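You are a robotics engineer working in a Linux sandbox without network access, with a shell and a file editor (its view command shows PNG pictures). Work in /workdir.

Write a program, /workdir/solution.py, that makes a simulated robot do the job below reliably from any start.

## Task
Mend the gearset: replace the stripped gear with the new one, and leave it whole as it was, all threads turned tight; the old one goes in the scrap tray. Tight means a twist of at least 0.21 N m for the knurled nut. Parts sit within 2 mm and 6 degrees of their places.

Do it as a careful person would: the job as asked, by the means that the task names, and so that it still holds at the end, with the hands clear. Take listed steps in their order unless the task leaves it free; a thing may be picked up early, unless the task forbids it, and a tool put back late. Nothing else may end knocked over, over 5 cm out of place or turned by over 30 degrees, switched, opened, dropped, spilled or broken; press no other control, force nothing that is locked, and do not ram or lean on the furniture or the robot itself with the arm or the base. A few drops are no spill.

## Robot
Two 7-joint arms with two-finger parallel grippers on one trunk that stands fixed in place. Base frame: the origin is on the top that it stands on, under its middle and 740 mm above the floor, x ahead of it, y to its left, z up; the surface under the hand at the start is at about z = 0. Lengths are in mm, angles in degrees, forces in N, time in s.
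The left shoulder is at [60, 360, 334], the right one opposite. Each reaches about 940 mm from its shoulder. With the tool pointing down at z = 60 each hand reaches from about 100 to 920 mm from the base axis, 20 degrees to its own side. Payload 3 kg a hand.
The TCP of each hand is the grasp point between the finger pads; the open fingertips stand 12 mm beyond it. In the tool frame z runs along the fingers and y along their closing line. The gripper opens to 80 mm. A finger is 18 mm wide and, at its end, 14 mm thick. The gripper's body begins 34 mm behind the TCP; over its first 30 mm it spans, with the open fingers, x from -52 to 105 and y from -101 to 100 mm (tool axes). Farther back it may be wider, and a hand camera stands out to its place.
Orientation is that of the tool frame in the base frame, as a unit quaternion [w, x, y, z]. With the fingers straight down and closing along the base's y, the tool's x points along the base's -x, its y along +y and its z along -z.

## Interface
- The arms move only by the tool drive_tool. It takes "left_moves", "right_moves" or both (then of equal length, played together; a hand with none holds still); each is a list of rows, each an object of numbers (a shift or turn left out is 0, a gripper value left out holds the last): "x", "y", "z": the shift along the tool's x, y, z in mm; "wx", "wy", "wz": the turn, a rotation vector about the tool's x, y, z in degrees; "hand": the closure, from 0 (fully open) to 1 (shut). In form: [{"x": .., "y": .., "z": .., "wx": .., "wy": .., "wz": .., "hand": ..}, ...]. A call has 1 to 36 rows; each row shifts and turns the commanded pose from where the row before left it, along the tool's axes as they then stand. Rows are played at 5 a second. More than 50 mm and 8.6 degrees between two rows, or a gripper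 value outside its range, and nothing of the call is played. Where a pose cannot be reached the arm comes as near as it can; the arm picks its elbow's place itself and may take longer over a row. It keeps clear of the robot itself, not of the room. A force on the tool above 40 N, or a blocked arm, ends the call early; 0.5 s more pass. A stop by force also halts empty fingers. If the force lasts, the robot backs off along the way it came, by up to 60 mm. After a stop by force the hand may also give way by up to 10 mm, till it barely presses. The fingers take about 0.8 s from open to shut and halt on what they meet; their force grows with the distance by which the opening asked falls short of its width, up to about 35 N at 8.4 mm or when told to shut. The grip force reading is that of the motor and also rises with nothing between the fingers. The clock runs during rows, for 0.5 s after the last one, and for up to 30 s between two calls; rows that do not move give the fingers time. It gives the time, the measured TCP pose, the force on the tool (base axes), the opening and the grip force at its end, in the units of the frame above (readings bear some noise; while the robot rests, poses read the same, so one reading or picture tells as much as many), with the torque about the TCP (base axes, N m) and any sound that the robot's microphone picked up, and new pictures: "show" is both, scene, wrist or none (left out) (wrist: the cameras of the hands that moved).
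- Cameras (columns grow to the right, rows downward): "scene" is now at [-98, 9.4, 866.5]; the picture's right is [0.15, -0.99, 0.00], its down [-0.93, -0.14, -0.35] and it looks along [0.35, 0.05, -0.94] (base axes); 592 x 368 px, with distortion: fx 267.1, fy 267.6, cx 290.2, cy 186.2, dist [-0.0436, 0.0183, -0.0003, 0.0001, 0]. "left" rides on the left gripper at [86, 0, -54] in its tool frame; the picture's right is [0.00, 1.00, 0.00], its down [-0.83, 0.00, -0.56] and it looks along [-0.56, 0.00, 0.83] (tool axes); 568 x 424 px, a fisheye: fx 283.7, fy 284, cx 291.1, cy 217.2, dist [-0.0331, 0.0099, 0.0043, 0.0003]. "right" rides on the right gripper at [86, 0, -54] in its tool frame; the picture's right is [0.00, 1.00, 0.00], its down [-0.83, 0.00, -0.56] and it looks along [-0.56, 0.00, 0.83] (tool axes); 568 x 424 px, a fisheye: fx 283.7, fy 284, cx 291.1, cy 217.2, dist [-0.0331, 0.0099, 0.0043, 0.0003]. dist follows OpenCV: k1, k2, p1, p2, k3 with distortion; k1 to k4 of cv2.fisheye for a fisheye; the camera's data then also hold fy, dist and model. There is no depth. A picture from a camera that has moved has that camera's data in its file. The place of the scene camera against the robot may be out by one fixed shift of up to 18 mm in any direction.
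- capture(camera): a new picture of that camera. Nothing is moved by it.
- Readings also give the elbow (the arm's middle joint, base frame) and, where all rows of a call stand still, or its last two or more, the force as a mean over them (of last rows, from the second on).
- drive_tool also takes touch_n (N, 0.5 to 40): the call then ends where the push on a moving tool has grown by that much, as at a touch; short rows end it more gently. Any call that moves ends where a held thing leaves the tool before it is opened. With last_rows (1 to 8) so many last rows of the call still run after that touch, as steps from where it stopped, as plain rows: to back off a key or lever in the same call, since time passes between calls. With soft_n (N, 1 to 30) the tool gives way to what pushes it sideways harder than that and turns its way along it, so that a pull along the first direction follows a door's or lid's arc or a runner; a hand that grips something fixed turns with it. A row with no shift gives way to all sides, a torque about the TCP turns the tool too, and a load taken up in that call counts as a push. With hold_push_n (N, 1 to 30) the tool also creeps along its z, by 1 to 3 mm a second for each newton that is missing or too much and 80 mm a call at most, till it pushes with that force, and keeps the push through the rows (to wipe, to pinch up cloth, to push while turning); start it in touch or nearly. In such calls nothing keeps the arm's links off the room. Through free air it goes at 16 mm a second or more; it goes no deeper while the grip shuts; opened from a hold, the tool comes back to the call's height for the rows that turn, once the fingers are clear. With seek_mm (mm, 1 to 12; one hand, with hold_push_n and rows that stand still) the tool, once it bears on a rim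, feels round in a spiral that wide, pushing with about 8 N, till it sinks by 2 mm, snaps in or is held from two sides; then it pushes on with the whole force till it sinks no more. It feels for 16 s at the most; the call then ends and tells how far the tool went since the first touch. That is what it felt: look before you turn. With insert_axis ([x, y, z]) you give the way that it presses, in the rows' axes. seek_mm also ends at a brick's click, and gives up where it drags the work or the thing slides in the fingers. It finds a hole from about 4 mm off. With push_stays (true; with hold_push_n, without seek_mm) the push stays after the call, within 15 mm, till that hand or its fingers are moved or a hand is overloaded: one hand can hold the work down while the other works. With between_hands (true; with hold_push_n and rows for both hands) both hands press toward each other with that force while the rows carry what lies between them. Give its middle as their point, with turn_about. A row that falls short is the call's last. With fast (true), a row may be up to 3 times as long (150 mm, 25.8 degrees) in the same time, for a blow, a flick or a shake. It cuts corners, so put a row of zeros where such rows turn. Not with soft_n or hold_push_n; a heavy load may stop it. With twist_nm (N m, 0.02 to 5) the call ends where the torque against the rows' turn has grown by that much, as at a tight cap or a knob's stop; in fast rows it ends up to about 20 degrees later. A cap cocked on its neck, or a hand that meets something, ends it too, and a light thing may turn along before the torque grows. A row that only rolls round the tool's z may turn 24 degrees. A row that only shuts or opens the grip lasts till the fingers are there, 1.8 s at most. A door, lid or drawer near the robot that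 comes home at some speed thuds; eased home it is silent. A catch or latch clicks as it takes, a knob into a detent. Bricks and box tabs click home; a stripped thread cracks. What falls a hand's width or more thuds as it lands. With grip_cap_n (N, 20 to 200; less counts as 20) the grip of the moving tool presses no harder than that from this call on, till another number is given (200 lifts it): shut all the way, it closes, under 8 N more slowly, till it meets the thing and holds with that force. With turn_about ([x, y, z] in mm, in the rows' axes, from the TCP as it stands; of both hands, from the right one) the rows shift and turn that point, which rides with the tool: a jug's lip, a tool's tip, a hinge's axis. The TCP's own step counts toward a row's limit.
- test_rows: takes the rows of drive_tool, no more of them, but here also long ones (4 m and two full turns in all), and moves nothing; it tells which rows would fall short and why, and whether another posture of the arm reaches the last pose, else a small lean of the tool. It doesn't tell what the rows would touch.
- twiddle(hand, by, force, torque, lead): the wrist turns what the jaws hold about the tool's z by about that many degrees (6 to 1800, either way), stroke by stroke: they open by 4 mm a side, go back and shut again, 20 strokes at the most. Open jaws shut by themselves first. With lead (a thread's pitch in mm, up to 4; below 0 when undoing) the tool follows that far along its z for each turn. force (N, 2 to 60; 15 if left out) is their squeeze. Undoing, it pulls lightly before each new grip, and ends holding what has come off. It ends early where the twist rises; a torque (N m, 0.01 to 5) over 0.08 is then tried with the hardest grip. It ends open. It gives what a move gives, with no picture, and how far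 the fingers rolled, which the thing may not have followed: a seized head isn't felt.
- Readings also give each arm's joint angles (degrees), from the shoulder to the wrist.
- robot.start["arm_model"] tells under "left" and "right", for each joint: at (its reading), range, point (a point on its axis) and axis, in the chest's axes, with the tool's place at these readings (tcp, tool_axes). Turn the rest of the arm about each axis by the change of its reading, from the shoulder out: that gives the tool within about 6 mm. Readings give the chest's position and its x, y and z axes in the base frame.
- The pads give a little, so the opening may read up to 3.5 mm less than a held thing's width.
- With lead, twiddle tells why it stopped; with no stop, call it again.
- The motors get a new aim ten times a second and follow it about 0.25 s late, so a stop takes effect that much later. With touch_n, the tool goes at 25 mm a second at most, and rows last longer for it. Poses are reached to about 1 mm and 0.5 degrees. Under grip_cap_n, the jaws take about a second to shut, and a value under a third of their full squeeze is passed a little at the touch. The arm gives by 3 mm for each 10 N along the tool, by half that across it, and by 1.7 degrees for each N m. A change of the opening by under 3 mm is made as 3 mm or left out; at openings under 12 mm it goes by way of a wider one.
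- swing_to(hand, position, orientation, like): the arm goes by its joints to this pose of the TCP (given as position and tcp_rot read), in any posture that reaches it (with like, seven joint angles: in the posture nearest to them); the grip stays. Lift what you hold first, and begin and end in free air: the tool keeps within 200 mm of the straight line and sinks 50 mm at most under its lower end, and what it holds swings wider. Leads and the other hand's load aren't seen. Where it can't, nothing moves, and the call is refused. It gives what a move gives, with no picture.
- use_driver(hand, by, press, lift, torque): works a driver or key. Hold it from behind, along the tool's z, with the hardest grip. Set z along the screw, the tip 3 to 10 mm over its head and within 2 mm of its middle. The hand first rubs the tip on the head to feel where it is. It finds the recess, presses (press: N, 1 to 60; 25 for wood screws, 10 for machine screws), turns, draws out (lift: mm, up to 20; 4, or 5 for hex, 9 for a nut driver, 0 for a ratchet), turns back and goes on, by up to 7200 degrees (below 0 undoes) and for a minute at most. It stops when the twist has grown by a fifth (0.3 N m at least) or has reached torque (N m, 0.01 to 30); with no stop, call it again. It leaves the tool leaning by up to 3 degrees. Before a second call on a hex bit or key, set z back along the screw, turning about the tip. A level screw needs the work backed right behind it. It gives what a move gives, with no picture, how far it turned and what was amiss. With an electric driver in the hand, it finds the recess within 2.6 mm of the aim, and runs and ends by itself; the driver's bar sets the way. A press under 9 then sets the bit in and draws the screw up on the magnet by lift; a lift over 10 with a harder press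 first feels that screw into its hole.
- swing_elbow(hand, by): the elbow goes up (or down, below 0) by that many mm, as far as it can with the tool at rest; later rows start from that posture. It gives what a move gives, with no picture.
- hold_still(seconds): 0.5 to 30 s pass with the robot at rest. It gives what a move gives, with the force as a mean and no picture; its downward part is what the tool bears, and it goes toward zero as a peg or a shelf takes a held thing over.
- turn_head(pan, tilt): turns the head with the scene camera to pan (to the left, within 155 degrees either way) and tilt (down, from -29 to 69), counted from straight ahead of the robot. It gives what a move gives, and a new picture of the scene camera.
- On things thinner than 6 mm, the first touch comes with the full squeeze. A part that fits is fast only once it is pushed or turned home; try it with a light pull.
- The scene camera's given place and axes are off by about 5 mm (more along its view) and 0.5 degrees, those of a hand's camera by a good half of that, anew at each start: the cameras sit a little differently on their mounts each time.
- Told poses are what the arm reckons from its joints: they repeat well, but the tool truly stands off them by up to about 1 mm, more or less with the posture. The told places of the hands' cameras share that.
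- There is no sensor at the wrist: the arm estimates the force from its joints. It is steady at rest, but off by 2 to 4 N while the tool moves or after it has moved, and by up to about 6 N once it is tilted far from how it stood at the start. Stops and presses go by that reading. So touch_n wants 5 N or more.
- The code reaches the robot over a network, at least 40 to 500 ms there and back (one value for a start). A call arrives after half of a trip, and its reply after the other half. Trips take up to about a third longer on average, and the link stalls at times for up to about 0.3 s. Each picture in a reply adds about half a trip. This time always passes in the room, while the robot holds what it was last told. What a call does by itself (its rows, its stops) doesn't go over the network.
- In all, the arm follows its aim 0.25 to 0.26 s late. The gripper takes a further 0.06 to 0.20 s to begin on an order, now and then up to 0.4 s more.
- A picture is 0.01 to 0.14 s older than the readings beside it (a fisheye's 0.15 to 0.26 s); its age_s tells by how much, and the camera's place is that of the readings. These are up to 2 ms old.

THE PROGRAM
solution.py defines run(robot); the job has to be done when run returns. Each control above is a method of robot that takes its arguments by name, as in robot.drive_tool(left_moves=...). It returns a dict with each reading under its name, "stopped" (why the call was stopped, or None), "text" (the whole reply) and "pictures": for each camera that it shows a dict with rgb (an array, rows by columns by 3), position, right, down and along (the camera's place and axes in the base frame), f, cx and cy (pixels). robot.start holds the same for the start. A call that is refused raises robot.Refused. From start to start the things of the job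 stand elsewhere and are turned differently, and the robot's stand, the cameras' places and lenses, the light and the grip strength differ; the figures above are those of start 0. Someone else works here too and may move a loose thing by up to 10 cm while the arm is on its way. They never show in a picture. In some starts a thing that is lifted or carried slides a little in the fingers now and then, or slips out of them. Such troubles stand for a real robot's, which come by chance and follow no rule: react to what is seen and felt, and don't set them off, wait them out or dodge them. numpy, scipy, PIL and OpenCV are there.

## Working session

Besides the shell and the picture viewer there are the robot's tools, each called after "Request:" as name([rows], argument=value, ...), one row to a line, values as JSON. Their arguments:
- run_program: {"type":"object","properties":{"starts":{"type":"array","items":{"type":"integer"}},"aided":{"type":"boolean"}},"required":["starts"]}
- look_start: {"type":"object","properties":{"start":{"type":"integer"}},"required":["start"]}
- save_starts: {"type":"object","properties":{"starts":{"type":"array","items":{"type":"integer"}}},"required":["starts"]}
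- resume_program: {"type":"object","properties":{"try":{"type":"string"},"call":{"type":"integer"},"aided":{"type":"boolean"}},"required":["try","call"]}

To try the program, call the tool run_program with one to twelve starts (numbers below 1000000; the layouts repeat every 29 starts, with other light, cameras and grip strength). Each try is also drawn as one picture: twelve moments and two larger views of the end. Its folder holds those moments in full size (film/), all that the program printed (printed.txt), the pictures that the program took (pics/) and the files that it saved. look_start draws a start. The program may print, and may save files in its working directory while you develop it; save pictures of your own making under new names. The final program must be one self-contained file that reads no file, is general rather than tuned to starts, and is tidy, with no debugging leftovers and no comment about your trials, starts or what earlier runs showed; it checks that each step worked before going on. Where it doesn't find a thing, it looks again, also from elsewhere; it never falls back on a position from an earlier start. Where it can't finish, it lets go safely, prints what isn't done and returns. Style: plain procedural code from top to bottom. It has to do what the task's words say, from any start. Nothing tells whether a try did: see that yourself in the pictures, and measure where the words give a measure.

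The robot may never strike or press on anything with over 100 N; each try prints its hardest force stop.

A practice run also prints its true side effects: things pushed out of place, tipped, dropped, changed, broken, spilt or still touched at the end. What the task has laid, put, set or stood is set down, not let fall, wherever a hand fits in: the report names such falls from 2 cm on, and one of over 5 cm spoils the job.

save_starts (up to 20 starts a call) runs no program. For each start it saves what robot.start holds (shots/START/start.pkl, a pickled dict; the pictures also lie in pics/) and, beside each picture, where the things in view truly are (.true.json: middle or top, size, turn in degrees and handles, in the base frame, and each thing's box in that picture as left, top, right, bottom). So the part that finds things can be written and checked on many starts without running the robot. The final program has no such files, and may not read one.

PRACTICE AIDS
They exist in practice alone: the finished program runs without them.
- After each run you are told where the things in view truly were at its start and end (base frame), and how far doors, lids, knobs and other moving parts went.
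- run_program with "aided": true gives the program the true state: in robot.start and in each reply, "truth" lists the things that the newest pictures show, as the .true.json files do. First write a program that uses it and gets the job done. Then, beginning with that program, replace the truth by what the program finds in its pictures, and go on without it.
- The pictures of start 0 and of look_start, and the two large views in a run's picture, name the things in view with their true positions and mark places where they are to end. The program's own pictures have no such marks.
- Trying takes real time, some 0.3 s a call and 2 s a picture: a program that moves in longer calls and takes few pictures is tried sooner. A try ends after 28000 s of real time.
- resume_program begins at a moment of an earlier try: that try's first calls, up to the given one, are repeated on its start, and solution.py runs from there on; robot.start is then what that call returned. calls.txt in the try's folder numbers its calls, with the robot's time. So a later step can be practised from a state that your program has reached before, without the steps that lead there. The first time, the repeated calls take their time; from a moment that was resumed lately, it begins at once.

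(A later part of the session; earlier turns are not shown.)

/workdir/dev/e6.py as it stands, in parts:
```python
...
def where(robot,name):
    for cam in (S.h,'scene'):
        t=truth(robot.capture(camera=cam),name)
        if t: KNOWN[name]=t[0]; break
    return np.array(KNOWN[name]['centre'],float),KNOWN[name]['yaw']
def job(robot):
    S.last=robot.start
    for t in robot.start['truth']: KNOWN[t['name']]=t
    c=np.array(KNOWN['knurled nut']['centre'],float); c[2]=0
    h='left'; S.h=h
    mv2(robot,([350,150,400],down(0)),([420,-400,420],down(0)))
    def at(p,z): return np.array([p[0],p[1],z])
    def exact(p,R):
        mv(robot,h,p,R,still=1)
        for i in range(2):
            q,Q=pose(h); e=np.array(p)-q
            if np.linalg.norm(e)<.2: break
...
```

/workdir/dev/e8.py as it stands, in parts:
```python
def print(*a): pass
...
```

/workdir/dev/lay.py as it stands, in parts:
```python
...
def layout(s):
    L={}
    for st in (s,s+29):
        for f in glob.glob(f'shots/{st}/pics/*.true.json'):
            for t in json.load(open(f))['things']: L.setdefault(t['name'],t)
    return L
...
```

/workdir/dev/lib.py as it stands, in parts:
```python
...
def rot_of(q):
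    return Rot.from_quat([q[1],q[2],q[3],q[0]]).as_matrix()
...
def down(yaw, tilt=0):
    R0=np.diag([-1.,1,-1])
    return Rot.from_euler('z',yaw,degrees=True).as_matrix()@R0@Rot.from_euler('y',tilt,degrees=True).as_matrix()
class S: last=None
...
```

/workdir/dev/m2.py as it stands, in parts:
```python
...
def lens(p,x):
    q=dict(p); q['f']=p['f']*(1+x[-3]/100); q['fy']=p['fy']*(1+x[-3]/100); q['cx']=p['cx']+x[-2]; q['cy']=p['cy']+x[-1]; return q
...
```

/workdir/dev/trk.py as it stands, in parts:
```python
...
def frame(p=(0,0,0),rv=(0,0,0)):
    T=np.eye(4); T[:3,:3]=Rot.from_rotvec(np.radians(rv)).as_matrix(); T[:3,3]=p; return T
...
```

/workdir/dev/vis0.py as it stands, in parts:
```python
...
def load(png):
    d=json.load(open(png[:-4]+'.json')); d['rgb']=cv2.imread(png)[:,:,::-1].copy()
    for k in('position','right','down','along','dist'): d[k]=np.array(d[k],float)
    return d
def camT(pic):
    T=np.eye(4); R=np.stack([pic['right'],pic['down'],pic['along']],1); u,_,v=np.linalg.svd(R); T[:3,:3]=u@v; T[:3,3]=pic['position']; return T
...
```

View /workdir/dev/a.png

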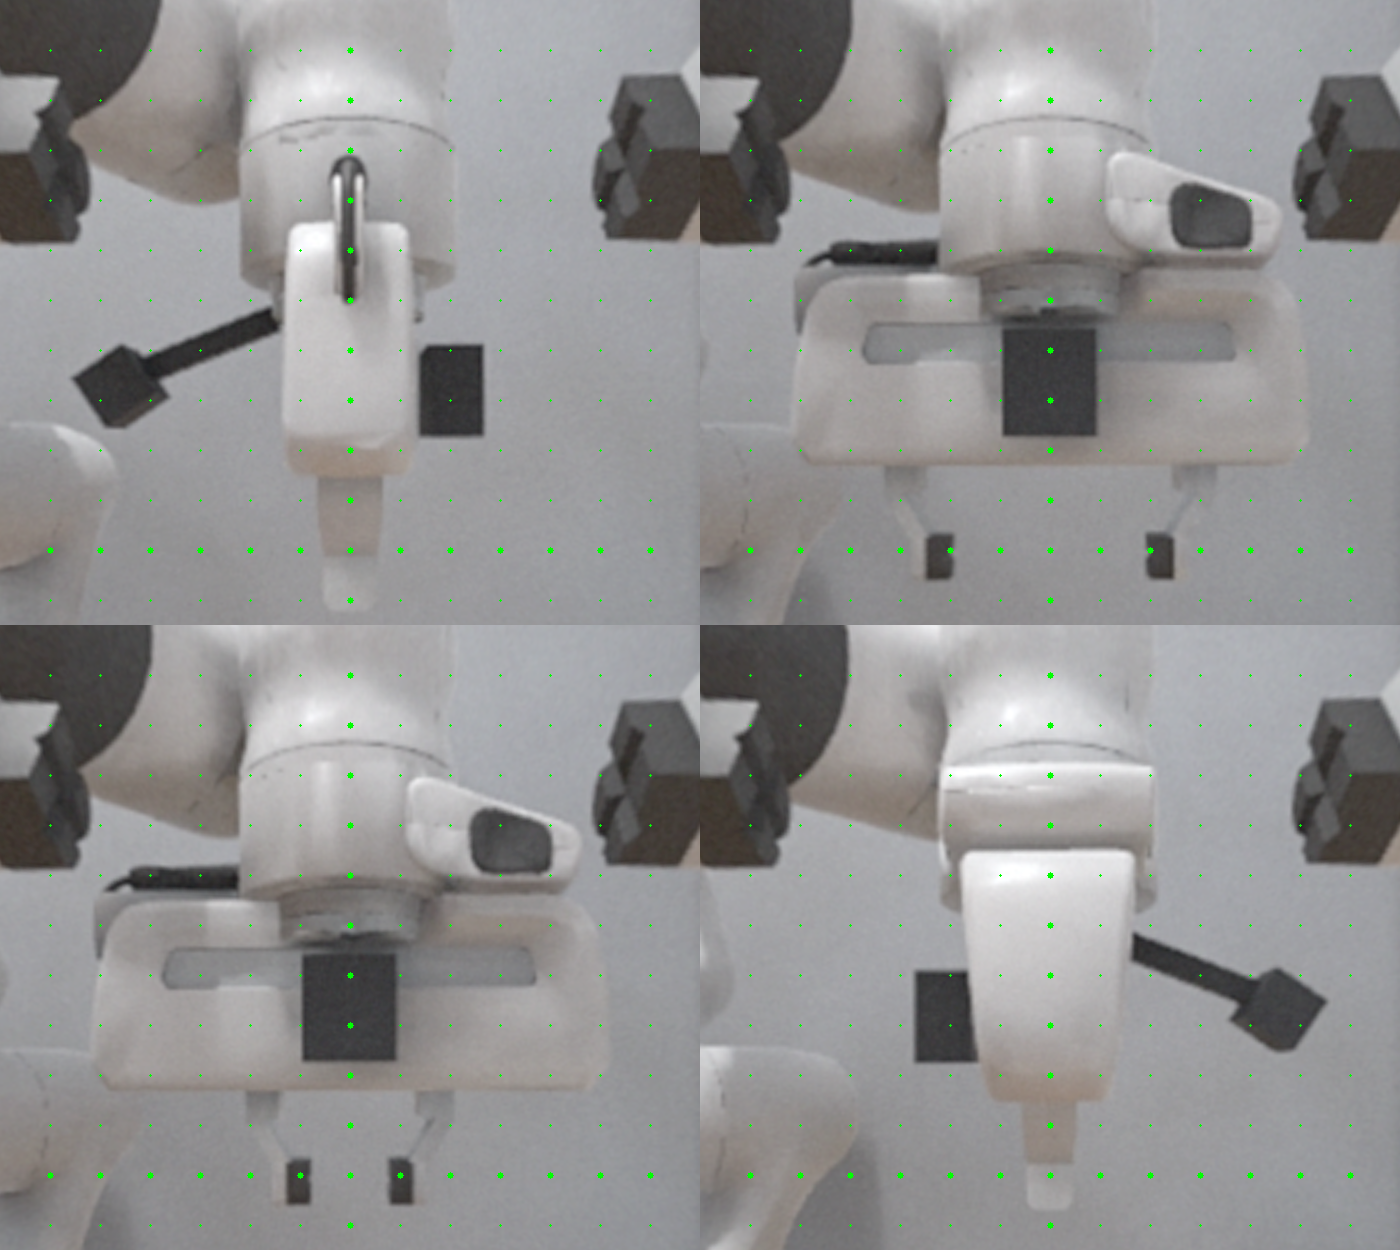

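```bash
cd /workdir; cat runs/007_start0/pics/006_right.json; echo; python - <<'EOF'
import pickle,numpy as np,sys
sys.path.insert(0,'dev')
d=pickle.load(open('runs/007_start0/shots.pkl','rb'))
p=d['shots'][6]['pic']; print({k:v for k,v in p.items() if k!='rgb'})
from lib import rot_of
from vis0 import camT
M=[]
for s in d['shots']:
    if s['pose']:
        T=np.eye(4); T[:3,:3]=rot_of(s['pose'][1]); T[:3,3]=s['pose'][0]; M.append(np.linalg.inv(T)@camT(s['pic']))
np.set_printoptions(suppress=True,precision=4); print(np.mean(M,0),np.std(M,0))
for st in (0,1,2,3,4,5):
    s=pickle.load(open(f'shots/{st}/start.pkl','rb'))
    for h in('left','right'):
        T=np.eye(4); T[:3,:3]=rot_of(s[h+'_tcp_rot']); T[:3,3]=s[h+'_position']; m=np.linalg.inv(T)@camT(s['pictures'][h]); p=s['pictures'][h]
        print(st,h,m[:3,3].round(1),m[:3,2].round(3),p['f'],p['fy'],p['cx'],p['cy'],p['dist'])
EOF
```

```text
{"position": [157.6, 60.7, 252.3], "right": [-0.002, 1.0, 0.0016], "down": [0.8256, 0.0008, 0.5643], "along": [0.5643, 0.0025, -0.8256], "f": 283.7, "cx": 291.1, "cy": 217.2, "fy": 284.0, "dist": [-0.0331, 0.0099, 0.0043, 0.0003], "model": "fisheye", "age_s": 0.223}
{'position': array([244.7, -25.8, 251.9]), 'right': array([-1.    , -0.0046, -0.0019]), 'down': array([-0.0049,  0.8247,  0.5656]), 'along': array([-0.001 ,  0.5656, -0.8247]), 'f': 283.7, 'cx': 291.1, 'cy': 217.2, 'fy': 284.0, 'dist': array([-0.0331,  0.0099,  0.0043,  0.0003]), 'model': 'fisheye', 'age_s': 0.199}
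[[  0.0001  -0.8267  -0.5627  85.7282]
 [  1.      -0.       0.0002   0.3617]
 [ -0.0001  -0.5626   0.8267 -52.7729]
 [  0.       0.       0.       1.    ]] [[0.0011 0.0006 0.0008 0.3979]
 [0.     0.0012 0.0017 0.8366]
 [0.0017 0.0008 0.0006 0.4044]
 [0.     0.     0.     0.    ]]
0 left [ 85.9   0.1 -53.4] [-0.562  0.001  0.827] 283.7 284.0 291.1 217.2 [-0.0331  0.0099  0.0043  0.0003]
0 right [ 86.2   0.9 -52.5] [-0.564  0.002  0.826] 283.7 284.0 291.1 217.2 [-0.0331  0.0099  0.0043  0.0003]
1 left [ 86.5  -0.4 -53.6] [-0.561 -0.001  0.828] 283.7 284.0 291.1 217.2 [-0.0331  0.0099  0.0043  0.0003]
1 right [ 86.1  -1.  -52.6] [-0.561 -0.001  0.827] 283.7 284.0 291.1 217.2 [-0.0331  0.0099  0.0043  0.0003]
2 left [ 85.9   0.5 -53.5] [-0.56  -0.003  0.829] 283.7 284.0 291.1 217.2 [-0.0331  0.0099  0.0043  0.0003]
2 right [ 87.2   0.3 -52.6] [-0.561 -0.002  0.828] 283.7 284.0 291.1 217.2 [-0.0331  0.0099  0.0043  0.0003]
3 left [ 86.   -0.5 -53.7] [-0.561 -0.001  0.828] 283.7 284.0 291.1 217.2 [-0.0331  0.0099  0.0043  0.0003]
3 right [ 85.3  -0.5 -52.7] [-0.561 -0.001  0.828] 283.7 284.0 291.1 217.2 [-0.0331  0.0099  0.0043  0.0003]
4 left [ 86.6   0.3 -53.6] [-0.563  0.     0.826] 283.7 284.0 291.1 217.2 [-0.0331  0.0099  0.0043  0.0003]
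4 right [ 86.6  -0.7 -53.1] [-0.562  0.001  0.827] 283.7 284.0 291.1 217.2 [-0.0331  0.0099  0.0043  0.0003]
5 left [ 86.2   0.  -53.3] [-0.561  0.001  0.828] 283.7 284.0 291.1 217.2 [-0.0331  0.0099  0.0043  0.0003]
5 right [ 85.8  -0.9 -52.9] [-0.561  0.002  0.828] 283.7 284.0 291.1 217.2 [-0.0331  0.0099  0.0043  0.0003]
```

```bash
cd /workdir; python - <<'EOF'
import pickle,numpy as np,sys
sys.path.insert(0,'dev')
from lib import rot_of
from vis0 import camT,Rot
np.set_printoptions(suppress=True,precision=2)
C0=np.eye(4); C0[:3,:3]=np.array([[0,1,0],[-.8271,0,-.5621],[-.5621,0,.8271]]).T; C0[:3,3]=(86,0,-54)
for st in (0,2,4):
  d=pickle.load(open(f'runs/007_start{st}/shots.pkl','rb'))
  for s in d['shots']:
    if s['pose']:
        T=np.eye(4); T[:3,:3]=rot_of(s['pose'][1]); T[:3,3]=s['pose'][0]; C=camT(s['pic']); E=T@C0
        print(st,s['h'],T[:3,3].round(),'base',C[:3,3]-E[:3,3],'rot',np.degrees(Rot.from_matrix(C[:3,:3]@E[:3,:3].T).as_rotvec()))
EOF
```

```text
0 right [ 470. -201.  400.] base [-0.08  0.9  -1.08] rot [ 0.09 -0.02  0.04]
0 left [470. 200. 400.] base [-0.08  0.46 -0.49] rot [ 0.1  -0.05  0.02]
0 right [ 290. -171.  379.] base [ 0.05  0.75 -1.48] rot [ 0.18 -0.11 -0.03]
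0 left [290. 170. 380.] base [-0.08  0.46 -0.49] rot [ 0.02 -0.04  0.05]
0 right [244.  60. 200.] base [-0.09  1.07 -1.63] rot [ 0.09 -0.04  0.  ]
0 right [244.  60. 199.] base [-0.11  0.68 -1.18] rot [ 0.16 -0.03 -0.06]
0 right [245.  60. 199.] base [ 0.18  1.23 -1.46] rot [ 0.15 -0.02 -0.04]
0 right [245.  59. 149.] base [ 0.08  1.1  -1.46] rot [ 0.15 -0.06  0.02]
0 right [245.  60. 149.] base [ 0.05  1.03 -1.53] rot [ 0.04 -0.08  0.  ]
0 right [245.  59. 149.] base [-0.2   1.47 -1.6 ] rot [ 0.06 -0.06 -0.15]
0 right [265.  60. 190.] base [-0.38  1.14 -1.45] rot [ 0.05  0.01 -0.01]
2 right [ 470. -199.  400.] base [-1.2  0.2 -1.6] rot [-0.05  0.09 -0.06]
2 left [471. 200. 400.] base [-0.52  0.59 -0.57] rot [-0.19  0.06 -0.08]
2 right [ 289. -170.  380.] base [-1.1   0.25 -1.7 ] rot [-0.09  0.06 -0.12]
2 left [290. 170. 379.] base [-0.12  0.45 -0.37] rot [-0.1   0.05 -0.07]
2 left [244. -90. 201.] base [-0.43  0.46 -0.72] rot [-0.13  0.05 -0.07]
2 left [245. -90. 200.] base [-0.57  0.73 -0.36] rot [-0.12  0.13  0.02]
2 left [245. -90. 200.] base [-0.02  0.33 -0.56] rot [-0.15  0.13  0.03]
2 left [244. -90. 150.] base [-0.11  0.56 -0.46] rot [-0.12  0.15 -0.08]
2 left [245. -90. 150.] base [-0.19  0.68 -0.42] rot [-0.09  0.04 -0.19]
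2 left [245. -90. 150.] base [-0.5   0.81 -0.5 ] rot [-0.09  0.05 -0.14]
2 left [264. -91. 191.] base [-0.11  0.66 -0.51] rot [-0.15  0.1  -0.1 ]
4 right [ 470. -201.  400.] base [-0.6  -0.51 -0.8 ] rot [ 0.06 -0.05 -0.03]
4 left [470. 200. 400.] base [-0.42  0.21 -0.27] rot [-0.07 -0.03  0.1 ]
4 right [ 290. -171.  380.] base [-0.68 -0.51 -0.89] rot [-0.03 -0.03  0.02]
4 left [290. 171. 379.] base [-0.15 -0.   -0.18] rot [0.01 0.01 0.01]
4 right [194.  59. 200.] base [-0.81 -0.49 -0.87] rot [ 0.01 -0.04  0.02]
4 right [194.  59. 200.] base [-0.62 -0.67 -0.53] rot [-0.1   0.07 -0.03]
4 right [194.  60. 200.] base [-0.29 -0.51 -0.87] rot [-0.01  0.02 -0.03]
4 right [194.  59. 150.] base [-0.3  -0.61 -0.9 ] rot [-0.09  0.01 -0.09]
4 right [194.  59. 150.] base [-0.3 -0.7 -0.9] rot [-0.    0.02  0.02]
4 right [194.  59. 150.] base [-0.61 -0.58 -0.97] rot [-0.07 -0.03  0.08]
4 right [214.  59. 191.] base [-0.45 -0.47 -0.46] rot [-0.07  0.05  0.01]
```

```bash
mkdir -p /workdir/src; cd /workdir; cat > src/10_base.py <<'EOF'
"""Mend the gearset: take off nut, sleeve and retainer, change the stripped gear, build it up again.

Lengths are in mm and angles in degrees. A pose is a 4 x 4 matrix in the base frame.
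`job` is a namespace with all that is known: the last readings, the poses of the things and
a map of heights. Things are found by their colour and measured by fitting their edges.
"""
from types import SimpleNamespace

import cv2
import numpy as np
from scipy import ndimage
from scipy.spatial.transform import Rotation

HANDS = ("left", "right")
NUT, SLEEVE, RETAINER, OLD, NEW = "nut", "sleeve", "retainer", "stripped gear", "new gear"
TRAY, MOTOR = "tray", "motor"

# A part's frame lies in the middle of its lower face. radius: where it is gripped; grip: the
# TCP's height over that face; seat: the height of that face in the gearset; peg: the top of
# the shaft or pin that it goes on; turn: the angle by which its shape repeats.
PARTS = {
    NUT: dict(colour="black", radius=16.5, height=12.5, grip=13.0, seat=110.6, peg=126, turn=0),
    SLEEVE: dict(colour="red", radius=10.2, height=15.6, grip=13.5, seat=95.0, peg=126, turn=0),
    RETAINER: dict(colour="brass", radius=13.6, height=15.0, grip=17.0, seat=80.0, peg=126, turn=120),
    OLD: dict(colour="brown", radius=26.0, height=14.0, grip=13.5, seat=65.0, peg=88, turn=0),
    NEW: dict(colour="white", radius=26.0, height=14.0, grip=13.5, seat=65.0, peg=88, turn=15),
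}
PINS = ((-36.0, 0.0), (18.0, -31.18), (18.0, 31.18))


class GiveUp(Exception):
    """The job cannot be finished."""


class Setback(Exception):
    """A step went wrong; look again and repeat it."""


# ---------------------------------------------------------------- poses

def pose(position=(0, 0, 0), turn=(0, 0, 0)):
    """The pose with this position and this rotation vector."""
    result = np.eye(4)
    result[:3, :3] = cv2.Rodrigues(np.radians(np.asarray(turn, float)))[0]
    result[:3, 3] = position
    return result


def spun(angle):
    return pose(turn=(0, 0, angle))


def raised(frame, by):
    return pose((0, 0, by)) @ frame


def inverse(frame):
    return np.linalg.inv(frame)


def carried(frame, points):
    """Points of a frame (or of a stack of frames) in the frame above it."""
    return points @ np.swapaxes(frame[..., :3, :3], -1, -2) + frame[..., None, :3, 3]


def turn_of(matrix):
    return Rotation.from_matrix(matrix[..., :3, :3]).as_rotvec(degrees=True)


def tilt_of(frame):
    return np.degrees(np.arccos(np.clip(frame[2, 2], -1, 1)))


def yaw_of(frame):
    return np.degrees(np.arctan2(frame[1, 0], frame[0, 0]))


def apart(one, other):
    return np.linalg.norm(one[:3, 3] - other[:3, 3])


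def nudged(frame, step):
    """The frame shifted by step[:3] and turned about its origin by step[3:], in base axes."""
    result = pose(turn=step[3:]) @ frame
    result[:3, 3] = frame[:3, 3] + step[:3]
    return result


def downward(position, yaw, lean=0):
    """A tool pose with the fingers down. At yaw 0 the camera is on the robot's side; lean raises it."""
    return pose(position, (0, 0, yaw)) @ pose(turn=(0, 180 + lean, 0))


MOUNT = pose((86, 0, -54), (0, -34.2, 0)) @ spun(90)

EOF
cat > src/20_shapes.py <<'EOF'

# ---------------------------------------------------------------- shapes
# A shape has edges (rows of point and tangent), drums whose outline depends on the view,
# convex solids that hide things (rows of planes) and patches (points of a known colour).

def ring(radius, z, count, x=0.0, y=0.0):
    angle = (np.arange(count) + 0.5) * 2 * np.pi / count
    cos, sin = np.cos(angle), np.sin(angle)
    return np.column_stack([x + radius * cos, y + radius * sin, z + 0 * cos, -sin, cos, 0 * cos])


def line(start, end, count):
    start, run = np.array(start, float), np.subtract(end, start)
    along = (np.arange(count)[:, None] + 0.5) / count
    return np.hstack([start + along * run, np.tile(run / np.linalg.norm(run), (count, 1))])


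def outline(half_x, half_y, z, count, short=0):
    """The sides of a rectangle, each stopping short of the corners."""
    x, y = half_x - short, half_y - short
    return np.vstack([line((-x, s * half_y, z), (x, s * half_y, z), count) for s in (1, -1)]
                     + [line((s * half_x, -y, z), (s * half_x, y, z), count) for s in (1, -1)])


def drum(radius, low, high, x=0.0, y=0.0):
    normals = ring(1, 0, 16)[:, :3]
    sides = np.column_stack([normals, normals @ (x, y, 0) + 0.98 * radius - 0.2])
    return np.vstack([sides, (0, 0, 1, high - 0.3), (0, 0, -1, -low - 0.3)])


def block(low, high):
    return np.vstack([np.column_stack([np.eye(3), np.subtract(high, 0.3)]),
                      np.column_stack([-np.eye(3), -np.add(low, 0.3)])])


def moved_edges(frame, edges):
    return np.hstack([carried(frame, edges[:, :3]), edges[:, 3:] @ frame[:3, :3].T])


def moved_solid(frame, solid):
    normals = solid[:, :3] @ frame[:3, :3].T
    return np.column_stack([normals, solid[:, 3] + normals @ frame[:3, 3]])


def shape(edges, solids, patches, drums=()):
    return SimpleNamespace(edges=np.vstack(edges), solids=solids, drums=drums,
                           patches={colour: np.vstack(rows)[:, :3] for colour, rows in patches.items()})


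def collar_shape(name, bore):
    radius, height = PARTS[name]["radius"], PARTS[name]["height"]
    edges = [ring(r, z, n) for z in (0, height) for r, n in ((radius, 48), (bore, 16))]
    faces = [ring((radius + bore) / 2, z, 16) for z in (0, height)] + [ring(radius, height / 2, 24)]
    return shape(edges, [drum(radius, 0, height)], {PARTS[name]["colour"]: faces}, [(radius, 0, height)])


def teeth(z):
    flanks = np.vstack([line((22.6, s * 1.3, z), (25.4, s * 0.95, z), 2) for s in (1, -1)])
    return np.vstack([moved_edges(spun(a), flanks) for a in range(0, 360, 15)])


def gear_shape(name):
    edges = [ring(r, z, 24) for z in (0, 14) for r in (10.7, 6.4)]
    edges += [teeth(z) if name == NEW else ring(22.5, z, 48) for z in (0, 14)]
    faces = [ring(r, z, 16) for z in (0, 14) for r in (14, 19)]
    return shape(edges, [drum(22 if name == OLD else 25.5, 0, 14)], {PARTS[name]["colour"]: faces})


def retainer_shape():
    arm = np.vstack([ring(8.5, 2.7, 24, 36), ring(4.8, 2.7, 12, 36), ring(8.5, 0, 24, 36)]
                    + [line((14, s * 5.9, z), (29, s * 5.9, z), 7) for s in (1, -1) for z in (0, 2.7)])
    arm = arm[(arm[:, 0] > 29.5) | (np.abs(arm[:, 1]) > 5.8)]
    face = np.vstack([part for z in (0, 2.7) for part in (line((15, 0, z), (29, 0, z), 5), ring(6.7, z, 6, 36))])
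    turns = [spun(a) for a in (60, 180, 300)]
    edges = [moved_edges(t, arm) for t in turns] + [ring(13.6, 15, 40), ring(7.0, 15, 20), ring(7.0, 0, 20)]
    solids = [moved_solid(t, s) for t in turns for s in (block((0, -5.9, 0), (30, 5.9, 2.7)), drum(8.5, 0, 2.7, 36))]
    faces = [moved_edges(t, face) for t in turns] + [ring(10.3, z, 12) for z in (0, 15)] + [ring(13.6, 9, 12)]
    return shape(edges, solids + [drum(13.6, 0, 15)], {"brass": faces}, [(13.6, 3, 15)])


def motor_shape():
    """What stays of the gearset: plate, motor, carrier, shaft and pins."""
    edges = [outline(59.7, 79.7, 5, 24), ring(59.5, 54, 64), ring(47.5, 63, 32), ring(5, 125.9, 24)]
    edges += [ring(5.7, 7.8, 12, x, y) for x in (47.5, -47.5) for y in (67.5, -67.5)]
    edges += [ring(3.8, 85.2, 16, x, y) for x, y in PINS]
    solids = [block((-59.7, -79.7, 0), (59.7, 79.7, 5)), drum(59.5, 12, 54), drum(47.5, 50, 63),
              drum(13, 60, 79), drum(6, 70, 121), drum(5, 70, 125.9)] + [drum(4, 60, 85.2, x, y) for x, y in PINS]
    patches = {"blue": [outline(55, 75, 5, 8)], "wood": [outline(67, 87, 0, 8)], "black": [ring(54, 55, 16)]}
    return shape(edges, solids, patches, [(6, 84, 120)])


def tray_shape():
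    walls = [block((-65, y, 0), (65, y + 3, 28)) for y in (-50, 47)]
    walls += [block((x, -50, 0), (x + 3, 50, 28)) for x in (-65, 62)]
    patches = {"red": [outline(58, 43, 26, 8), outline(30, 20, 4, 3)], "wood": [outline(73, 58, 0, 8)]}
    return shape([outline(65, 50, 28, 16, 8), outline(64, 49, 0, 16, 8)], walls, patches)


def hand_solids(width):
    """The fingers and the gripper's body in the tool frame."""
    gap = width / 2
    finger = [block((-11, gap - 1, -8), (11, gap + 16, 14)), block((-13, gap + 5, -40), (13, gap + 29, -4))]
    return finger + [moved_solid(spun(180), s) for s in finger] + [block((-26, -105, -110), (26, 105, -32))]


SHAPES = {NUT: collar_shape(NUT, 6.0), SLEEVE: collar_shape(SLEEVE, 6.2), RETAINER: retainer_shape(),
          OLD: gear_shape(OLD), NEW: gear_shape(NEW), MOTOR: motor_shape(), TRAY: tray_shape()}

EOF
python - <<'EOF'
exec(open('/workdir/src/10_base.py').read()); exec(open('/workdir/src/20_shapes.py').read())
np.set_printoptions(suppress=True,precision=3); print(MOUNT, downward((0,0,0),0,30))
EOF
```

```text
[[  0.     -0.827  -0.562  86.   ]
 [  1.      0.      0.      0.   ]
 [  0.     -0.562   0.827 -54.   ]
 [  0.      0.      0.      1.   ]] [[-0.866  0.    -0.5    0.   ]
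 [ 0.     1.     0.     0.   ]
 [ 0.5    0.    -0.866  0.   ]
 [ 0.     0.     0.     1.   ]]
```

```bash
cd /workdir; cat > src/30_fit.py <<'EOF'

def combined(placed):
    """One shape out of several (shape, frame) pairs; the frames only turn about z."""
    patches, drums = {}, []
    for body, frame in placed:
        drums += [(radius, low + frame[2, 3], high + frame[2, 3]) for radius, low, high in body.drums]
        for colour, points in body.patches.items():
            patches.setdefault(colour, []).append(carried(frame, points))
    return shape([moved_edges(frame, body.edges) for body, frame in placed],
                 [moved_solid(frame, solid) for body, frame in placed for solid in body.solids], patches, drums)


# ---------------------------------------------------------------- pictures

def make_shot(picture, camera, blockers=()):
    """A picture with its camera's pose and the solids that are known to stand in its way."""
    smooth = cv2.GaussianBlur(picture["rgb"].astype(np.float32), (0, 0), 0.7)
    slopes = [cv2.Sobel(smooth, cv2.CV_32F, dx, 1 - dx, ksize=1) / 2 for dx in (1, 0)]
    shot = SimpleNamespace(lens=picture, camera=camera, blockers=list(blockers), smooth=smooth, slopes=slopes)
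    shot.colours = colour_maps(shot)
    return shot


def pixels(lens, points):
    """Project points that are given in the camera's frame."""
    x, y, z = np.moveaxis(points, -1, 0)
    k, off = lens["dist"], np.hypot(x, y) + 1e-9
    if lens["model"] == "fisheye":
        angle = np.arctan2(off, z)
        scale = angle * np.polyval([k[3], k[2], k[1], k[0], 1], angle ** 2) / off
    else:
        depth = np.maximum(z, 1)
        scale = np.polyval([k[4], k[1], k[0], 1], (off / depth) ** 2) / depth
    return np.stack([lens["f"] * x * scale + lens["cx"], lens["fy"] * y * scale + lens["cy"]], -1)


def project(shot, points):
    return pixels(shot.lens, carried(inverse(shot.camera), points))


def in_picture(shot, spots):
    height, width = shot.smooth.shape[:2]
    u, v = spots[..., 0], spots[..., 1]
    inside = (u > 4) & (u < width - 5) & (v > 4) & (v < height - 5)
    return inside & (np.hypot(u - shot.lens["cx"], v - shot.lens["cy"]) < 1.02 * shot.lens["f"])


def sample(image, spots, how=cv2.INTER_LINEAR):
    """The image's values at an array (two axes and u, v) of pixel positions."""
    return cv2.remap(image, spots.astype(np.float32), None, how)


def hidden(points, eye, solids):
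    """Which points the eye cannot see for the solids."""
    result = np.zeros(len(points), bool)
    for solid in solids:
        rate = (eye - points) @ solid[:, :3].T
        crossing = (solid[:, 3] - points @ solid[:, :3].T) / np.where(np.abs(rate) < 1e-9, 1e-9, rate)
        result |= np.where(rate < 0, crossing, 0).max(1).clip(0) < np.where(rate < 0, 1, crossing).min(1).clip(None, 1)
    return result


def in_sight(shot, body, frame, points, others):
    """Which of the body's points the shot shows, with the body at this frame."""
    eye, world = shot.camera[:3, 3], carried(frame, points)
    seen = in_picture(shot, project(shot, world)) & ~hidden(points, carried(inverse(frame), eye)[0], body.solids)
    seen[seen] = ~hidden(world[seen], eye, shot.blockers + list(others))
    return seen


def edges_in_sight(shot, body, frame, others):
    eye = carried(inverse(frame), shot.camera[:3, 3])[0]
    edges = [body.edges]
    for radius, low, high in body.drums:
        aside = np.arccos(min(1, radius / max(np.hypot(eye[0], eye[1]), 1e-6)))
        for angle in np.arctan2(eye[1], eye[0]) + np.array([aside, -aside]):
            x, y = radius * np.cos(angle), radius * np.sin(angle)
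            edges.append(line((x, y, low), (x, y, high), int((high - low) / 2)))
    edges = np.vstack(edges)
    return edges[in_sight(shot, body, frame, edges[:, :3], others)]


def find_edges(shot, edges, reach):
    """For edges in the camera's frame: the nearest clear edges of the picture, their normals and strengths."""
    spots = pixels(shot.lens, edges[:, :3])
    normals = (pixels(shot.lens, edges[:, :3] + 0.1 * edges[:, 3:]) - spots)[:, ::-1] * (1, -1)
    normals /= np.linalg.norm(normals, axis=1, keepdims=True) + 1e-9
    steps = np.arange(-reach - 0.5, reach + 0.6, 0.5)
    probes = spots[:, None] + steps[:, None] * normals[:, None]
    du, dv = (sample(slope, probes, cv2.INTER_CUBIC) for slope in shot.slopes)
    nu, nv = normals[:, None, :1], normals[:, None, 1:]
    across, along = np.linalg.norm(du * nu + dv * nv, axis=2), np.linalg.norm(du * nv - dv * nu, axis=2)
    before, here, after = across[:, :-2], across[:, 1:-1], across[:, 2:]
    strength = np.where((here > before) & (here >= after), np.maximum(here - 0.7 * along[:, 1:-1], 0), 0)
    best = np.arange(len(edges)), (strength * np.exp(-1.4 * (steps[1:-1] / reach) ** 2)).argmax(1)
    peak = 0.25 * (before - after)[best] / np.minimum((before - 2 * here + after)[best], -1e-6)
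    offset = steps[1:-1][best[1]] + peak.clip(-0.5, 0.5)
    return spots + offset[:, None] * normals, normals, np.minimum(strength[best] / 8, 1)


def fit(body, shots, place, spread, reaches, others=()):
    """The numbers x with which place(x, shot), the body's pose, lays its edges onto those of the pictures.

    x is expected to be 0, give or take `spread`; edges are sought within each of `reaches` pixels in turn.
    """
    spread = np.array(spread, float)
    x = np.zeros(len(spread))
    for reach in reaches:
        errors, slopes, weights = [], [], []
        for shot in shots:
            edges = edges_in_sight(shot, body, place(x, shot), others)
            if len(edges) < 8:
                continue
            frames = inverse(shot.camera) @ [place(x + step, shot) for step in [0 * x, *np.diag(spread / 100)]]
            found, normals, strength = find_edges(shot, moved_edges(frames[0], edges), reach)
            misses = ((pixels(shot.lens, carried(frames, edges[:, :3])) - found) * normals).sum(2)
            errors.append(misses[0])
            slopes.append(100 * (misses[1:] - misses[0]).T)
            weights.append(strength)
        if not errors:
            break
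        errors, slopes, weights = np.concatenate(errors), np.vstack(slopes), np.concatenate(weights)
        step = 0 * x
        for _ in range(6):
            trust = weights / (1 + ((errors + slopes @ step) / (0.3 * reach)) ** 2)
            step = -np.linalg.solve(slopes.T @ (slopes * trust[:, None]) + np.eye(len(x)),
                                    slopes.T @ (trust * errors) + x / spread)
        x = x + step * spread
    return x


def fit_pose(body, shots, frame, spread, reaches, others=()):
    """Refine a pose; `spread` is for the shifts along and the turns about the base axes."""
    return nudged(frame, fit(body, shots, lambda x, shot: nudged(frame, x), spread, reaches, others))


def edge_match(body, shots, frame, others=(), slack=0.8):
    """From 0 to 1: how much of the body's edges the pictures show within `slack` pixels."""
    marks = [np.zeros(10)]
    for shot in shots:
        edges = edges_in_sight(shot, body, frame, others)
        if len(edges):
            edges = moved_edges(inverse(shot.camera) @ frame, edges)
            found, _, strength = find_edges(shot, edges, 2 * slack)
            miss = np.linalg.norm(found - pixels(shot.lens, edges[:, :3]), axis=1)
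            marks.append(strength * np.exp(-0.5 * (miss / slack) ** 2))
    return np.concatenate(marks).mean()


def colour_match(body, shots, frame, others=()):
    """From 0 to 1: how well the body's patches have their colours in the pictures."""
    shares = []
    for colour, points in body.patches.items():
        marks = [np.zeros(1)]
        for shot in shots:
            seen = points[in_sight(shot, body, frame, points, others)]
            if len(seen):
                marks.append(sample(shot.colours[colour], project(shot, carried(frame, seen))[None])[0])
        shares.append(np.concatenate(marks).mean())
    return np.mean(shares)

EOF
cat > dev/off.py <<'EOF'
import pickle,glob,sys,json,time
for f in sorted(glob.glob('/workdir/src/[1-8]*.py')): exec(compile(open(f).read(),f,'exec'))
np.set_printoptions(suppress=True,precision=2,linewidth=160)
def tool_of(p,q):
    T=np.eye(4); T[:3,:3]=Rotation.from_quat([*q[1:],q[0]]).as_matrix(); T[:3,3]=p; return T
def cam_of(pic):
    T=np.eye(4); R=np.stack([pic['right'],pic['down'],pic['along']],1); u,_,v=np.linalg.svd(R); T[:3,:3]=u@v; T[:3,3]=pic['position']; return T
def old_shot(s,mount=MOUNT,w=80):
    if s['pose'] is None: return make_shot(s['pic'],cam_of(s['pic']))
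    T=tool_of(*s['pose']); sh=make_shot(s['pic'],T@mount,[moved_solid(T,b) for b in hand_solids(w)]); sh.tool=T; sh.hand=s['h']; return sh
def draw(shot,items,scale=2,others=(),box=None):
    im=cv2.resize((255*(shot.lens['rgb']/255.)**.7).astype(np.uint8)[:,:,::-1],None,fx=scale,fy=scale,interpolation=cv2.INTER_CUBIC)
    for k,(body,T) in enumerate(items):
        e=edges_in_sight(shot,body,T,others)
        for u in project(shot,carried(T,e[:,:3])): cv2.circle(im,(int(((u[0]+.5)*scale-.5)*16),int(((u[1]+.5)*scale-.5)*16)),12,[(0,255,0),(255,0,255),(255,255,0)][k%3],-1,cv2.LINE_AA,4)
    if box: im=im[int(box[1]*scale):int(box[3]*scale),int(box[0]*scale):int(box[2]*scale)]
    return im
def sheet(ims,cols,out='/workdir/dev/a.png'):
    H=max(i.shape[0] for i in ims);W=max(i.shape[1] for i in ims); S=np.zeros((H*((len(ims)+cols-1)//cols),W*cols,3),np.uint8)
    for k,i in enumerate(ims): S[k//cols*H:k//cols*H+i.shape[0],k%cols*W:k%cols*W+i.shape[1]]=i if i.ndim==3 else i[...,None]
    cv2.imwrite(out,S)
EOF
cat > /tmp/c1.py <<'EOF'
exec(open('/workdir/dev/off.py').read())
sys.path.insert(0,'/workdir/dev'); from lay import layout
def colour_maps(shot): return {}
G=combined([(SHAPES[MOTOR],pose())]+[(SHAPES[n],pose((0,0,PARTS[n]['seat']))) for n in(NUT,SLEEVE,RETAINER)]+[(SHAPES[OLD if k==0 else NEW],pose((*PINS[k],65))) for k in range(3)])
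out={}
for st in (0,2,4,7,10,12,13,15,17,18,21,24):
    d=pickle.load(open(f'/workdir/runs/007_start{st}/shots.pkl','rb')); c=np.array(layout(st)['knurled nut']['centre'])*[1,1,0]
    sh=[old_shot(s) for s in d['shots'] if s['tag']=='cal']; B=pose(c)
    def place(x,s): return s.camera@inverse(pose(x[:3],x[3:6]))@inverse(s.camera)@nudged(B,[x[6],x[7],x[9],0,0,x[8]])
    for name,use in(('all',sh),('3hi',sh[:3]),('3lo',sh[3:6]),('3mix',[sh[0],sh[2],sh[4]])):
        t=time.time(); x=fit(G,use,place,[3,3,3,.4,.4,.4,3,3,2,.7],[8,6,4,3,2,1.5,1.5])
        print(st,sh[0].hand[0],name,x,[round(edge_match(G,[s],place(x,s)),2) for s in use],round(time.time()-t,1))
        if name=='all': out[st]=(sh[0].hand,MOUNT@pose(x[:3],x[3:6]),nudged(B,[x[6],x[7],x[9],0,0,x[8]]))
pickle.dump(out,open('/workdir/dev/cal.pkl','wb'))
EOF
python /tmp/c1.py
```

```text
0 r all [ 0.28  1.37 -0.36 -0.21 -0.17  0.36 -0.48 -0.13  0.    0.1 ] [np.float64(0.65), np.float64(0.63), np.float64(0.67), np.float64(0.65), np.float64(0.62), np.float64(0.65), np.float64(0.71)] 1.0
0 r 3hi [-0.28  0.77 -0.52 -0.36  0.04  0.01 -0.42 -0.2   0.32 -0.03] [np.float64(0.65), np.float64(0.63), np.float64(0.7)] 0.4
0 r 3lo [-0.27  1.45 -0.21 -0.15  0.06  0.05 -0.51 -0.11  0.41 -0.06] [np.float64(0.66), np.float64(0.62), np.float64(0.64)] 0.4
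0 r 3mix [-0.25  0.96 -0.47 -0.31  0.01  0.01 -0.51 -0.23  0.34 -0.03] [np.float64(0.65), np.float64(0.71), np.float64(0.61)] 0.4
2 l all [-0.85  0.18  5.93  0.25 -0.28  0.06  0.56 -0.24 -0.12  0.55] [np.float64(0.64), np.float64(0.64), np.float64(0.66), np.float64(0.62), np.float64(0.59), np.float64(0.6), np.float64(0.7)] 1.0
2 l 3hi [-1.2  -0.54  6.33  0.08 -0.16 -0.03  0.62 -0.2  -0.06  0.36] [np.float64(0.65), np.float64(0.65), np.float64(0.67)] 0.4
2 l 3lo [-1.07  0.04  6.04  0.24 -0.18 -0.11  0.52 -0.28  0.09  0.27] [np.float64(0.62), np.float64(0.6), np.float64(0.61)] 0.4
2 l 3mix [-1.05 -0.05  6.18  0.24 -0.18 -0.09  0.53 -0.2   0.12  0.28] [np.float64(0.64), np.float64(0.67), np.float64(0.6)] 0.4
4 r all [1.35 1.21 4.68 0.01 0.16 0.09 0.34 0.44 0.02 0.07] [np.float64(0.66), np.float64(0.56), np.float64(0.67), np.float64(0.64), np.float64(0.6), np.float64(0.6), np.float64(0.71)] 1.0
4 r 3hi [ 1.55  0.25  4.45 -0.26  0.11  0.11  0.48  0.45 -0.06  0.2 ] [np.float64(0.64), np.float64(0.61), np.float64(0.68)] 0.4
4 r 3lo [ 1.39  1.21  4.59 -0.05  0.16  0.08  0.27  0.43  0.07  0.21] [np.float64(0.64), np.float64(0.6), np.float64(0.61)] 0.4
4 r 3mix [ 1.32  1.15  4.58 -0.04  0.16  0.07  0.36  0.36 -0.    0.18] [np.float64(0.66), np.float64(0.68), np.float64(0.6)] 0.4
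7 l all [ 2.54 -0.03 -4.02 -0.04  0.3   0.17  0.07 -0.1   0.15  0.73] [np.float64(0.64), np.float64(0.63), np.float64(0.67), np.float64(0.63), np.float64(0.58), np.float64(0.6), np.float64(0.7)] 1.0
7 l 3hi [ 2.4  -0.64 -3.13 -0.06  0.33  0.16  0.04 -0.14  0.19 -0.14] [np.float64(0.64), np.float64(0.63), np.float64(0.67)] 0.4
7 l 3lo [ 2.52 -0.37 -3.35  0.03  0.31  0.12  0.1  -0.08  0.2  -0.15] [np.float64(0.63), np.float64(0.59), np.float64(0.6)] 0.4
7 l 3mix [ 2.3  -0.21 -3.21  0.05  0.36  0.19 -0.   -0.11  0.19 -0.14] [np.float64(0.64), np.float64(0.67), np.float64(0.59)] 0.4
10 l all [ 0.44  0.14  2.41  0.    0.2  -0.12 -0.53 -0.2  -0.05  0.74] [np.float64(0.6), np.float64(0.62), np.float64(0.61), np.float64(0.62), np.float64(0.58), np.float64(0.55), np.float64(0.7)] 1.0
10 l 3hi [ 0.57 -0.46  3.1  -0.04  0.12  0.04 -0.56  0.02 -0.24  0.15] [np.float64(0.62), np.float64(0.62), np.float64(0.63)] 0.4
10 l 3lo [ 0.72  0.04  2.83  0.06  0.12  0.09 -0.51 -0.36 -0.34  0.18] [np.float64(0.62), np.float64(0.58), np.float64(0.58)] 0.4
10 l 3mix [ 0.52 -0.61  2.77 -0.09  0.13  0.07 -0.55  0.   -0.25  0.16] [np.float64(0.62), np.float64(0.64), np.float64(0.58)] 0.4
12 l all [ 2.07 -0.02  4.09  1.38  0.24 -0.22  0.12  0.08  0.01  0.29] [np.float64(0.55), np.float64(0.53), np.float64(0.46), np.float64(0.36), np.float64(0.37), np.float64(0.41), np.float64(0.64)] 0.9
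12 l 3hi [ 2.99 -4.81  3.67  0.08 -0.03 -0.12 -0.07  0.27 -0.1   0.32] [np.float64(0.62), np.float64(0.63), np.float64(0.67)] 0.4
12 l 3lo [ 1.65  2.91  3.24  1.91  0.18  0.04  0.5  -0.28 -0.8   0.06] [np.float64(0.27), np.float64(0.29), np.float64(0.3)] 0.4
12 l 3mix [ 2.63 -0.4   4.51  1.24  0.05 -0.08  0.53  0.1  -0.25  0.23] [np.float64(0.58), np.float64(0.43), np.float64(0.33)] 0.4
13 r all [-2.07  2.62  0.79 -0.05  0.11 -0.1  -0.2   0.47  0.04  0.18] [np.float64(0.68), np.float64(0.65), np.float64(0.69), np.float64(0.64), np.float64(0.61), np.float64(0.6), np.float64(0.71)] 1.0
13 r 3hi [-1.86  1.69  0.94 -0.27  0.02  0.04 -0.15  0.5  -0.08 -0.01] [np.float64(0.69), np.float64(0.66), np.float64(0.69)] 0.4
13 r 3lo [-1.8   2.7   0.95  0.02  0.02  0.06 -0.25  0.43 -0.2  -0.04] [np.float64(0.64), np.float64(0.62), np.float64(0.6)] 0.4
13 r 3mix [-1.86  2.63  0.97  0.    0.01  0.05 -0.18  0.47 -0.13 -0.04] [np.float64(0.69), np.float64(0.69), np.float64(0.61)] 0.4
15 r all [-0.9   0.28 -0.41  0.16 -0.23  0.08  0.24 -0.14  0.01  0.93] [np.float64(0.68), np.float64(0.64), np.float64(0.68), np.float64(0.66), np.float64(0.63), np.float64(0.61), np.float64(0.73)] 0.9
15 r 3hi [-1.06 -1.1   0.35 -0.08 -0.15 -0.11  0.26 -0.28  0.3   0.08] [np.float64(0.68), np.float64(0.65), np.float64(0.7)] 0.4
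15 r 3lo [-1.13 -0.12  0.4   0.19 -0.15 -0.05  0.24 -0.06  0.15  0.01] [np.float64(0.66), np.float64(0.63), np.float64(0.61)] 0.4
15 r 3mix [-1.07 -0.4   0.35  0.14 -0.17 -0.08  0.16 -0.28  0.22  0.04] [np.float64(0.68), np.float64(0.7), np.float64(0.63)] 0.4
17 r all [ 1.85  0.95 -2.03  0.16  0.33 -0.35 -0.2   0.51  0.34  0.69] [np.float64(0.67), np.float64(0.64), np.float64(0.66), np.float64(0.61), np.float64(0.59), np.float64(0.57), np.float64(0.7)] 1.0
17 r 3hi [ 2.52 -0.04 -1.24  0.02  0.08 -0.01 -0.23  0.45 -0.07 -0.1 ] [np.float64(0.66), np.float64(0.64), np.float64(0.68)] 0.5
17 r 3lo [ 2.43  0.54 -1.47  0.14  0.09 -0.04 -0.15  0.58  0.01 -0.09] [np.float64(0.61), np.float64(0.59), np.float64(0.59)] 0.4
17 r 3mix [ 2.67  0.57 -1.38  0.19  0.04 -0.02 -0.27  0.42 -0.05 -0.08] [np.float64(0.66), np.float64(0.67), np.float64(0.59)] 0.4
18 r all [ 0.86 -1.16  1.86  0.37 -0.33  0.01  0.15  0.13 -0.16  0.49] [np.float64(0.64), np.float64(0.6), np.float64(0.64), np.float64(0.59), np.float64(0.56), np.float64(0.55), np.float64(0.66)] 1.0
18 r 3hi [ 0.64 -2.15  2.27  0.15 -0.24 -0.17  0.2   0.09  0.07  0.17] [np.float64(0.64), np.float64(0.61), np.float64(0.65)] 0.5
18 r 3lo [ 0.65 -1.28  2.02  0.39 -0.26 -0.16  0.12  0.14  0.06  0.16] [np.float64(0.59), np.float64(0.56), np.float64(0.56)] 0.4
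18 r 3mix [ 0.44 -1.73  1.99  0.27 -0.19 -0.14  0.19  0.08  0.07  0.14] [np.float64(0.64), np.float64(0.64), np.float64(0.56)] 0.4
21 l all [-3.28  3.52 -5.37  0.18 -0.    0.27 -0.53  0.19 -0.12  0.76] [np.float64(0.58), np.float64(0.63), np.float64(0.63), np.float64(0.59), np.float64(0.6), np.float64(0.58), np.float64(0.7)] 0.9
21 l 3hi [-3.17  1.52 -4.58 -0.17  0.02  0.14 -0.35  0.19  0.04 -0.26] [np.float64(0.62), np.float64(0.64), np.float64(0.65)] 0.4
21 l 3lo [-3.37  2.68 -4.49  0.03  0.03  0.14 -0.53  0.15  0.   -0.27] [np.float64(0.6), np.float64(0.6), np.float64(0.59)] 0.4
21 l 3mix [-3.39  2.82 -4.38  0.19  0.08  0.14 -0.46  0.27  0.06 -0.3 ] [np.float64(0.6), np.float64(0.63), np.float64(0.6)] 0.4
24 l all [ 0.81  4.57 -0.88  0.17 -0.18  0.25 -0.3   0.23 -0.27  0.8 ] [np.float64(0.64), np.float64(0.63), np.float64(0.66), np.float64(0.61), np.float64(0.61), np.float64(0.58), np.float64(0.7)] 1.0
24 l 3hi [ 0.41  3.73 -0.02  0.1  -0.   -0.01 -0.37  0.28  0.05 -0.12] [np.float64(0.64), np.float64(0.64), np.float64(0.68)] 0.4
24 l 3lo [ 0.53  4.01 -0.26  0.12 -0.08 -0.09 -0.18  0.15  0.19 -0.12] [np.float64(0.63), np.float64(0.61), np.float64(0.59)] 0.4
24 l 3mix [ 0.21  3.87 -0.23  0.13  0.03  0.05 -0.32  0.29  0.04 -0.11] [np.float64(0.63), np.float64(0.68), np.float64(0.61)] 0.4
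```

```bash
cd /workdir; cat > /tmp/c2.py <<'EOF'
exec(open('/workdir/dev/off.py').read())
sys.path.insert(0,'/workdir/dev'); from lay import layout
def colour_maps(shot): return {}
G=combined([(SHAPES[MOTOR],pose())]+[(SHAPES[n],pose((0,0,PARTS[n]['seat']))) for n in(NUT,SLEEVE,RETAINER)]+[(SHAPES[OLD if k==0 else NEW],pose((*PINS[k],65))) for k in range(3)])
cal=pickle.load(open('/workdir/dev/cal.pkl','rb')); ALL={}
ims=[]
for st,(h,M,B) in cal.items():
    d=pickle.load(open(f'/workdir/runs/007_start{st}/shots.pkl','rb')); L=layout(st)
    if st==12: continue
    tr=L.get('scrap tray'); TT=pose((*tr['centre'][:2],0),(0,0,tr['yaw']))
    for s in d['shots']:
        if s['h']!=h: continue
        sh=old_shot(s,M); lg=np.log(sh.smooth+2); F=np.dstack([lg[...,0]-lg[...,1],lg[...,2]-lg[...,1],lg[...,1]])
        X,Y=np.meshgrid(np.arange(60,500,8.),np.arange(-450,450,8.)); uv=project(sh,np.dstack([X,Y,0*X])); ok=in_picture(sh,uv); v=sample(F,uv)[ok]
        w=v[(v[:,0]>.15)&(v[:,0]<.6)&(v[:,1]<-.25)]; ref=np.median(w,0)
        if s is d['shots'][4]: print(st,h,'wood',ref,np.exp(ref[2]).round(),'frac',round(len(w)/len(v),2))
        ALL.setdefault('table',[]).append(w[::5]-ref)
        for body,T,pre in((G,B,''),(SHAPES[TRAY],TT,'tray '),(SHAPES[NUT],raised(B,110.6),'nut ')):
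            for c,P in body.patches.items():
                P=P[in_sight(sh,body,T,P,[] if body is G else [moved_solid(B,x) for x in G.solids] if pre=='tray ' else [])]
                if len(P): ALL.setdefault(pre+c,[]).append(sample(F,project(sh,carried(T,P))[None])[0]-ref)
S=np.full((800,1600,3),255,np.uint8); cols=dict(table=(120,170,220),blue=(255,0,0),black=(0,0,0),red=(0,0,200),brass=(0,200,200),brown=(0,100,0),white=(200,200,0)); cols['tray red']=(255,0,255); cols['nut black']=(128,128,128)
for k,v in ALL.items():
    v=np.vstack(v); print(f'{k:10s}',len(v),*[np.percentile(v[:,i],[3,15,50,85,97]) for i in range(3)])
    if k in cols:
        for a,b,l in v[np.random.permutation(len(v))[:1500]]:
            cv2.circle(S,(int(300+a*380),int(400-b*380)),1,cols[k],-1); cv2.circle(S,(int(1300+l*200),int(400-b*380)),1,cols[k],-1)
cv2.imwrite('/workdir/dev/a.png',S)
EOF
python /tmp/c2.py
```

```text
Traceback (most recent call last):
  File "/tmp/c2.py", line 10, in <module>
    tr=L.get('scrap tray'); TT=pose((*tr['centre'][:2],0),(0,0,tr['yaw']))
                                      ~~^^^^^^^^^^
TypeError: 'NoneType' object is not subscriptable
```

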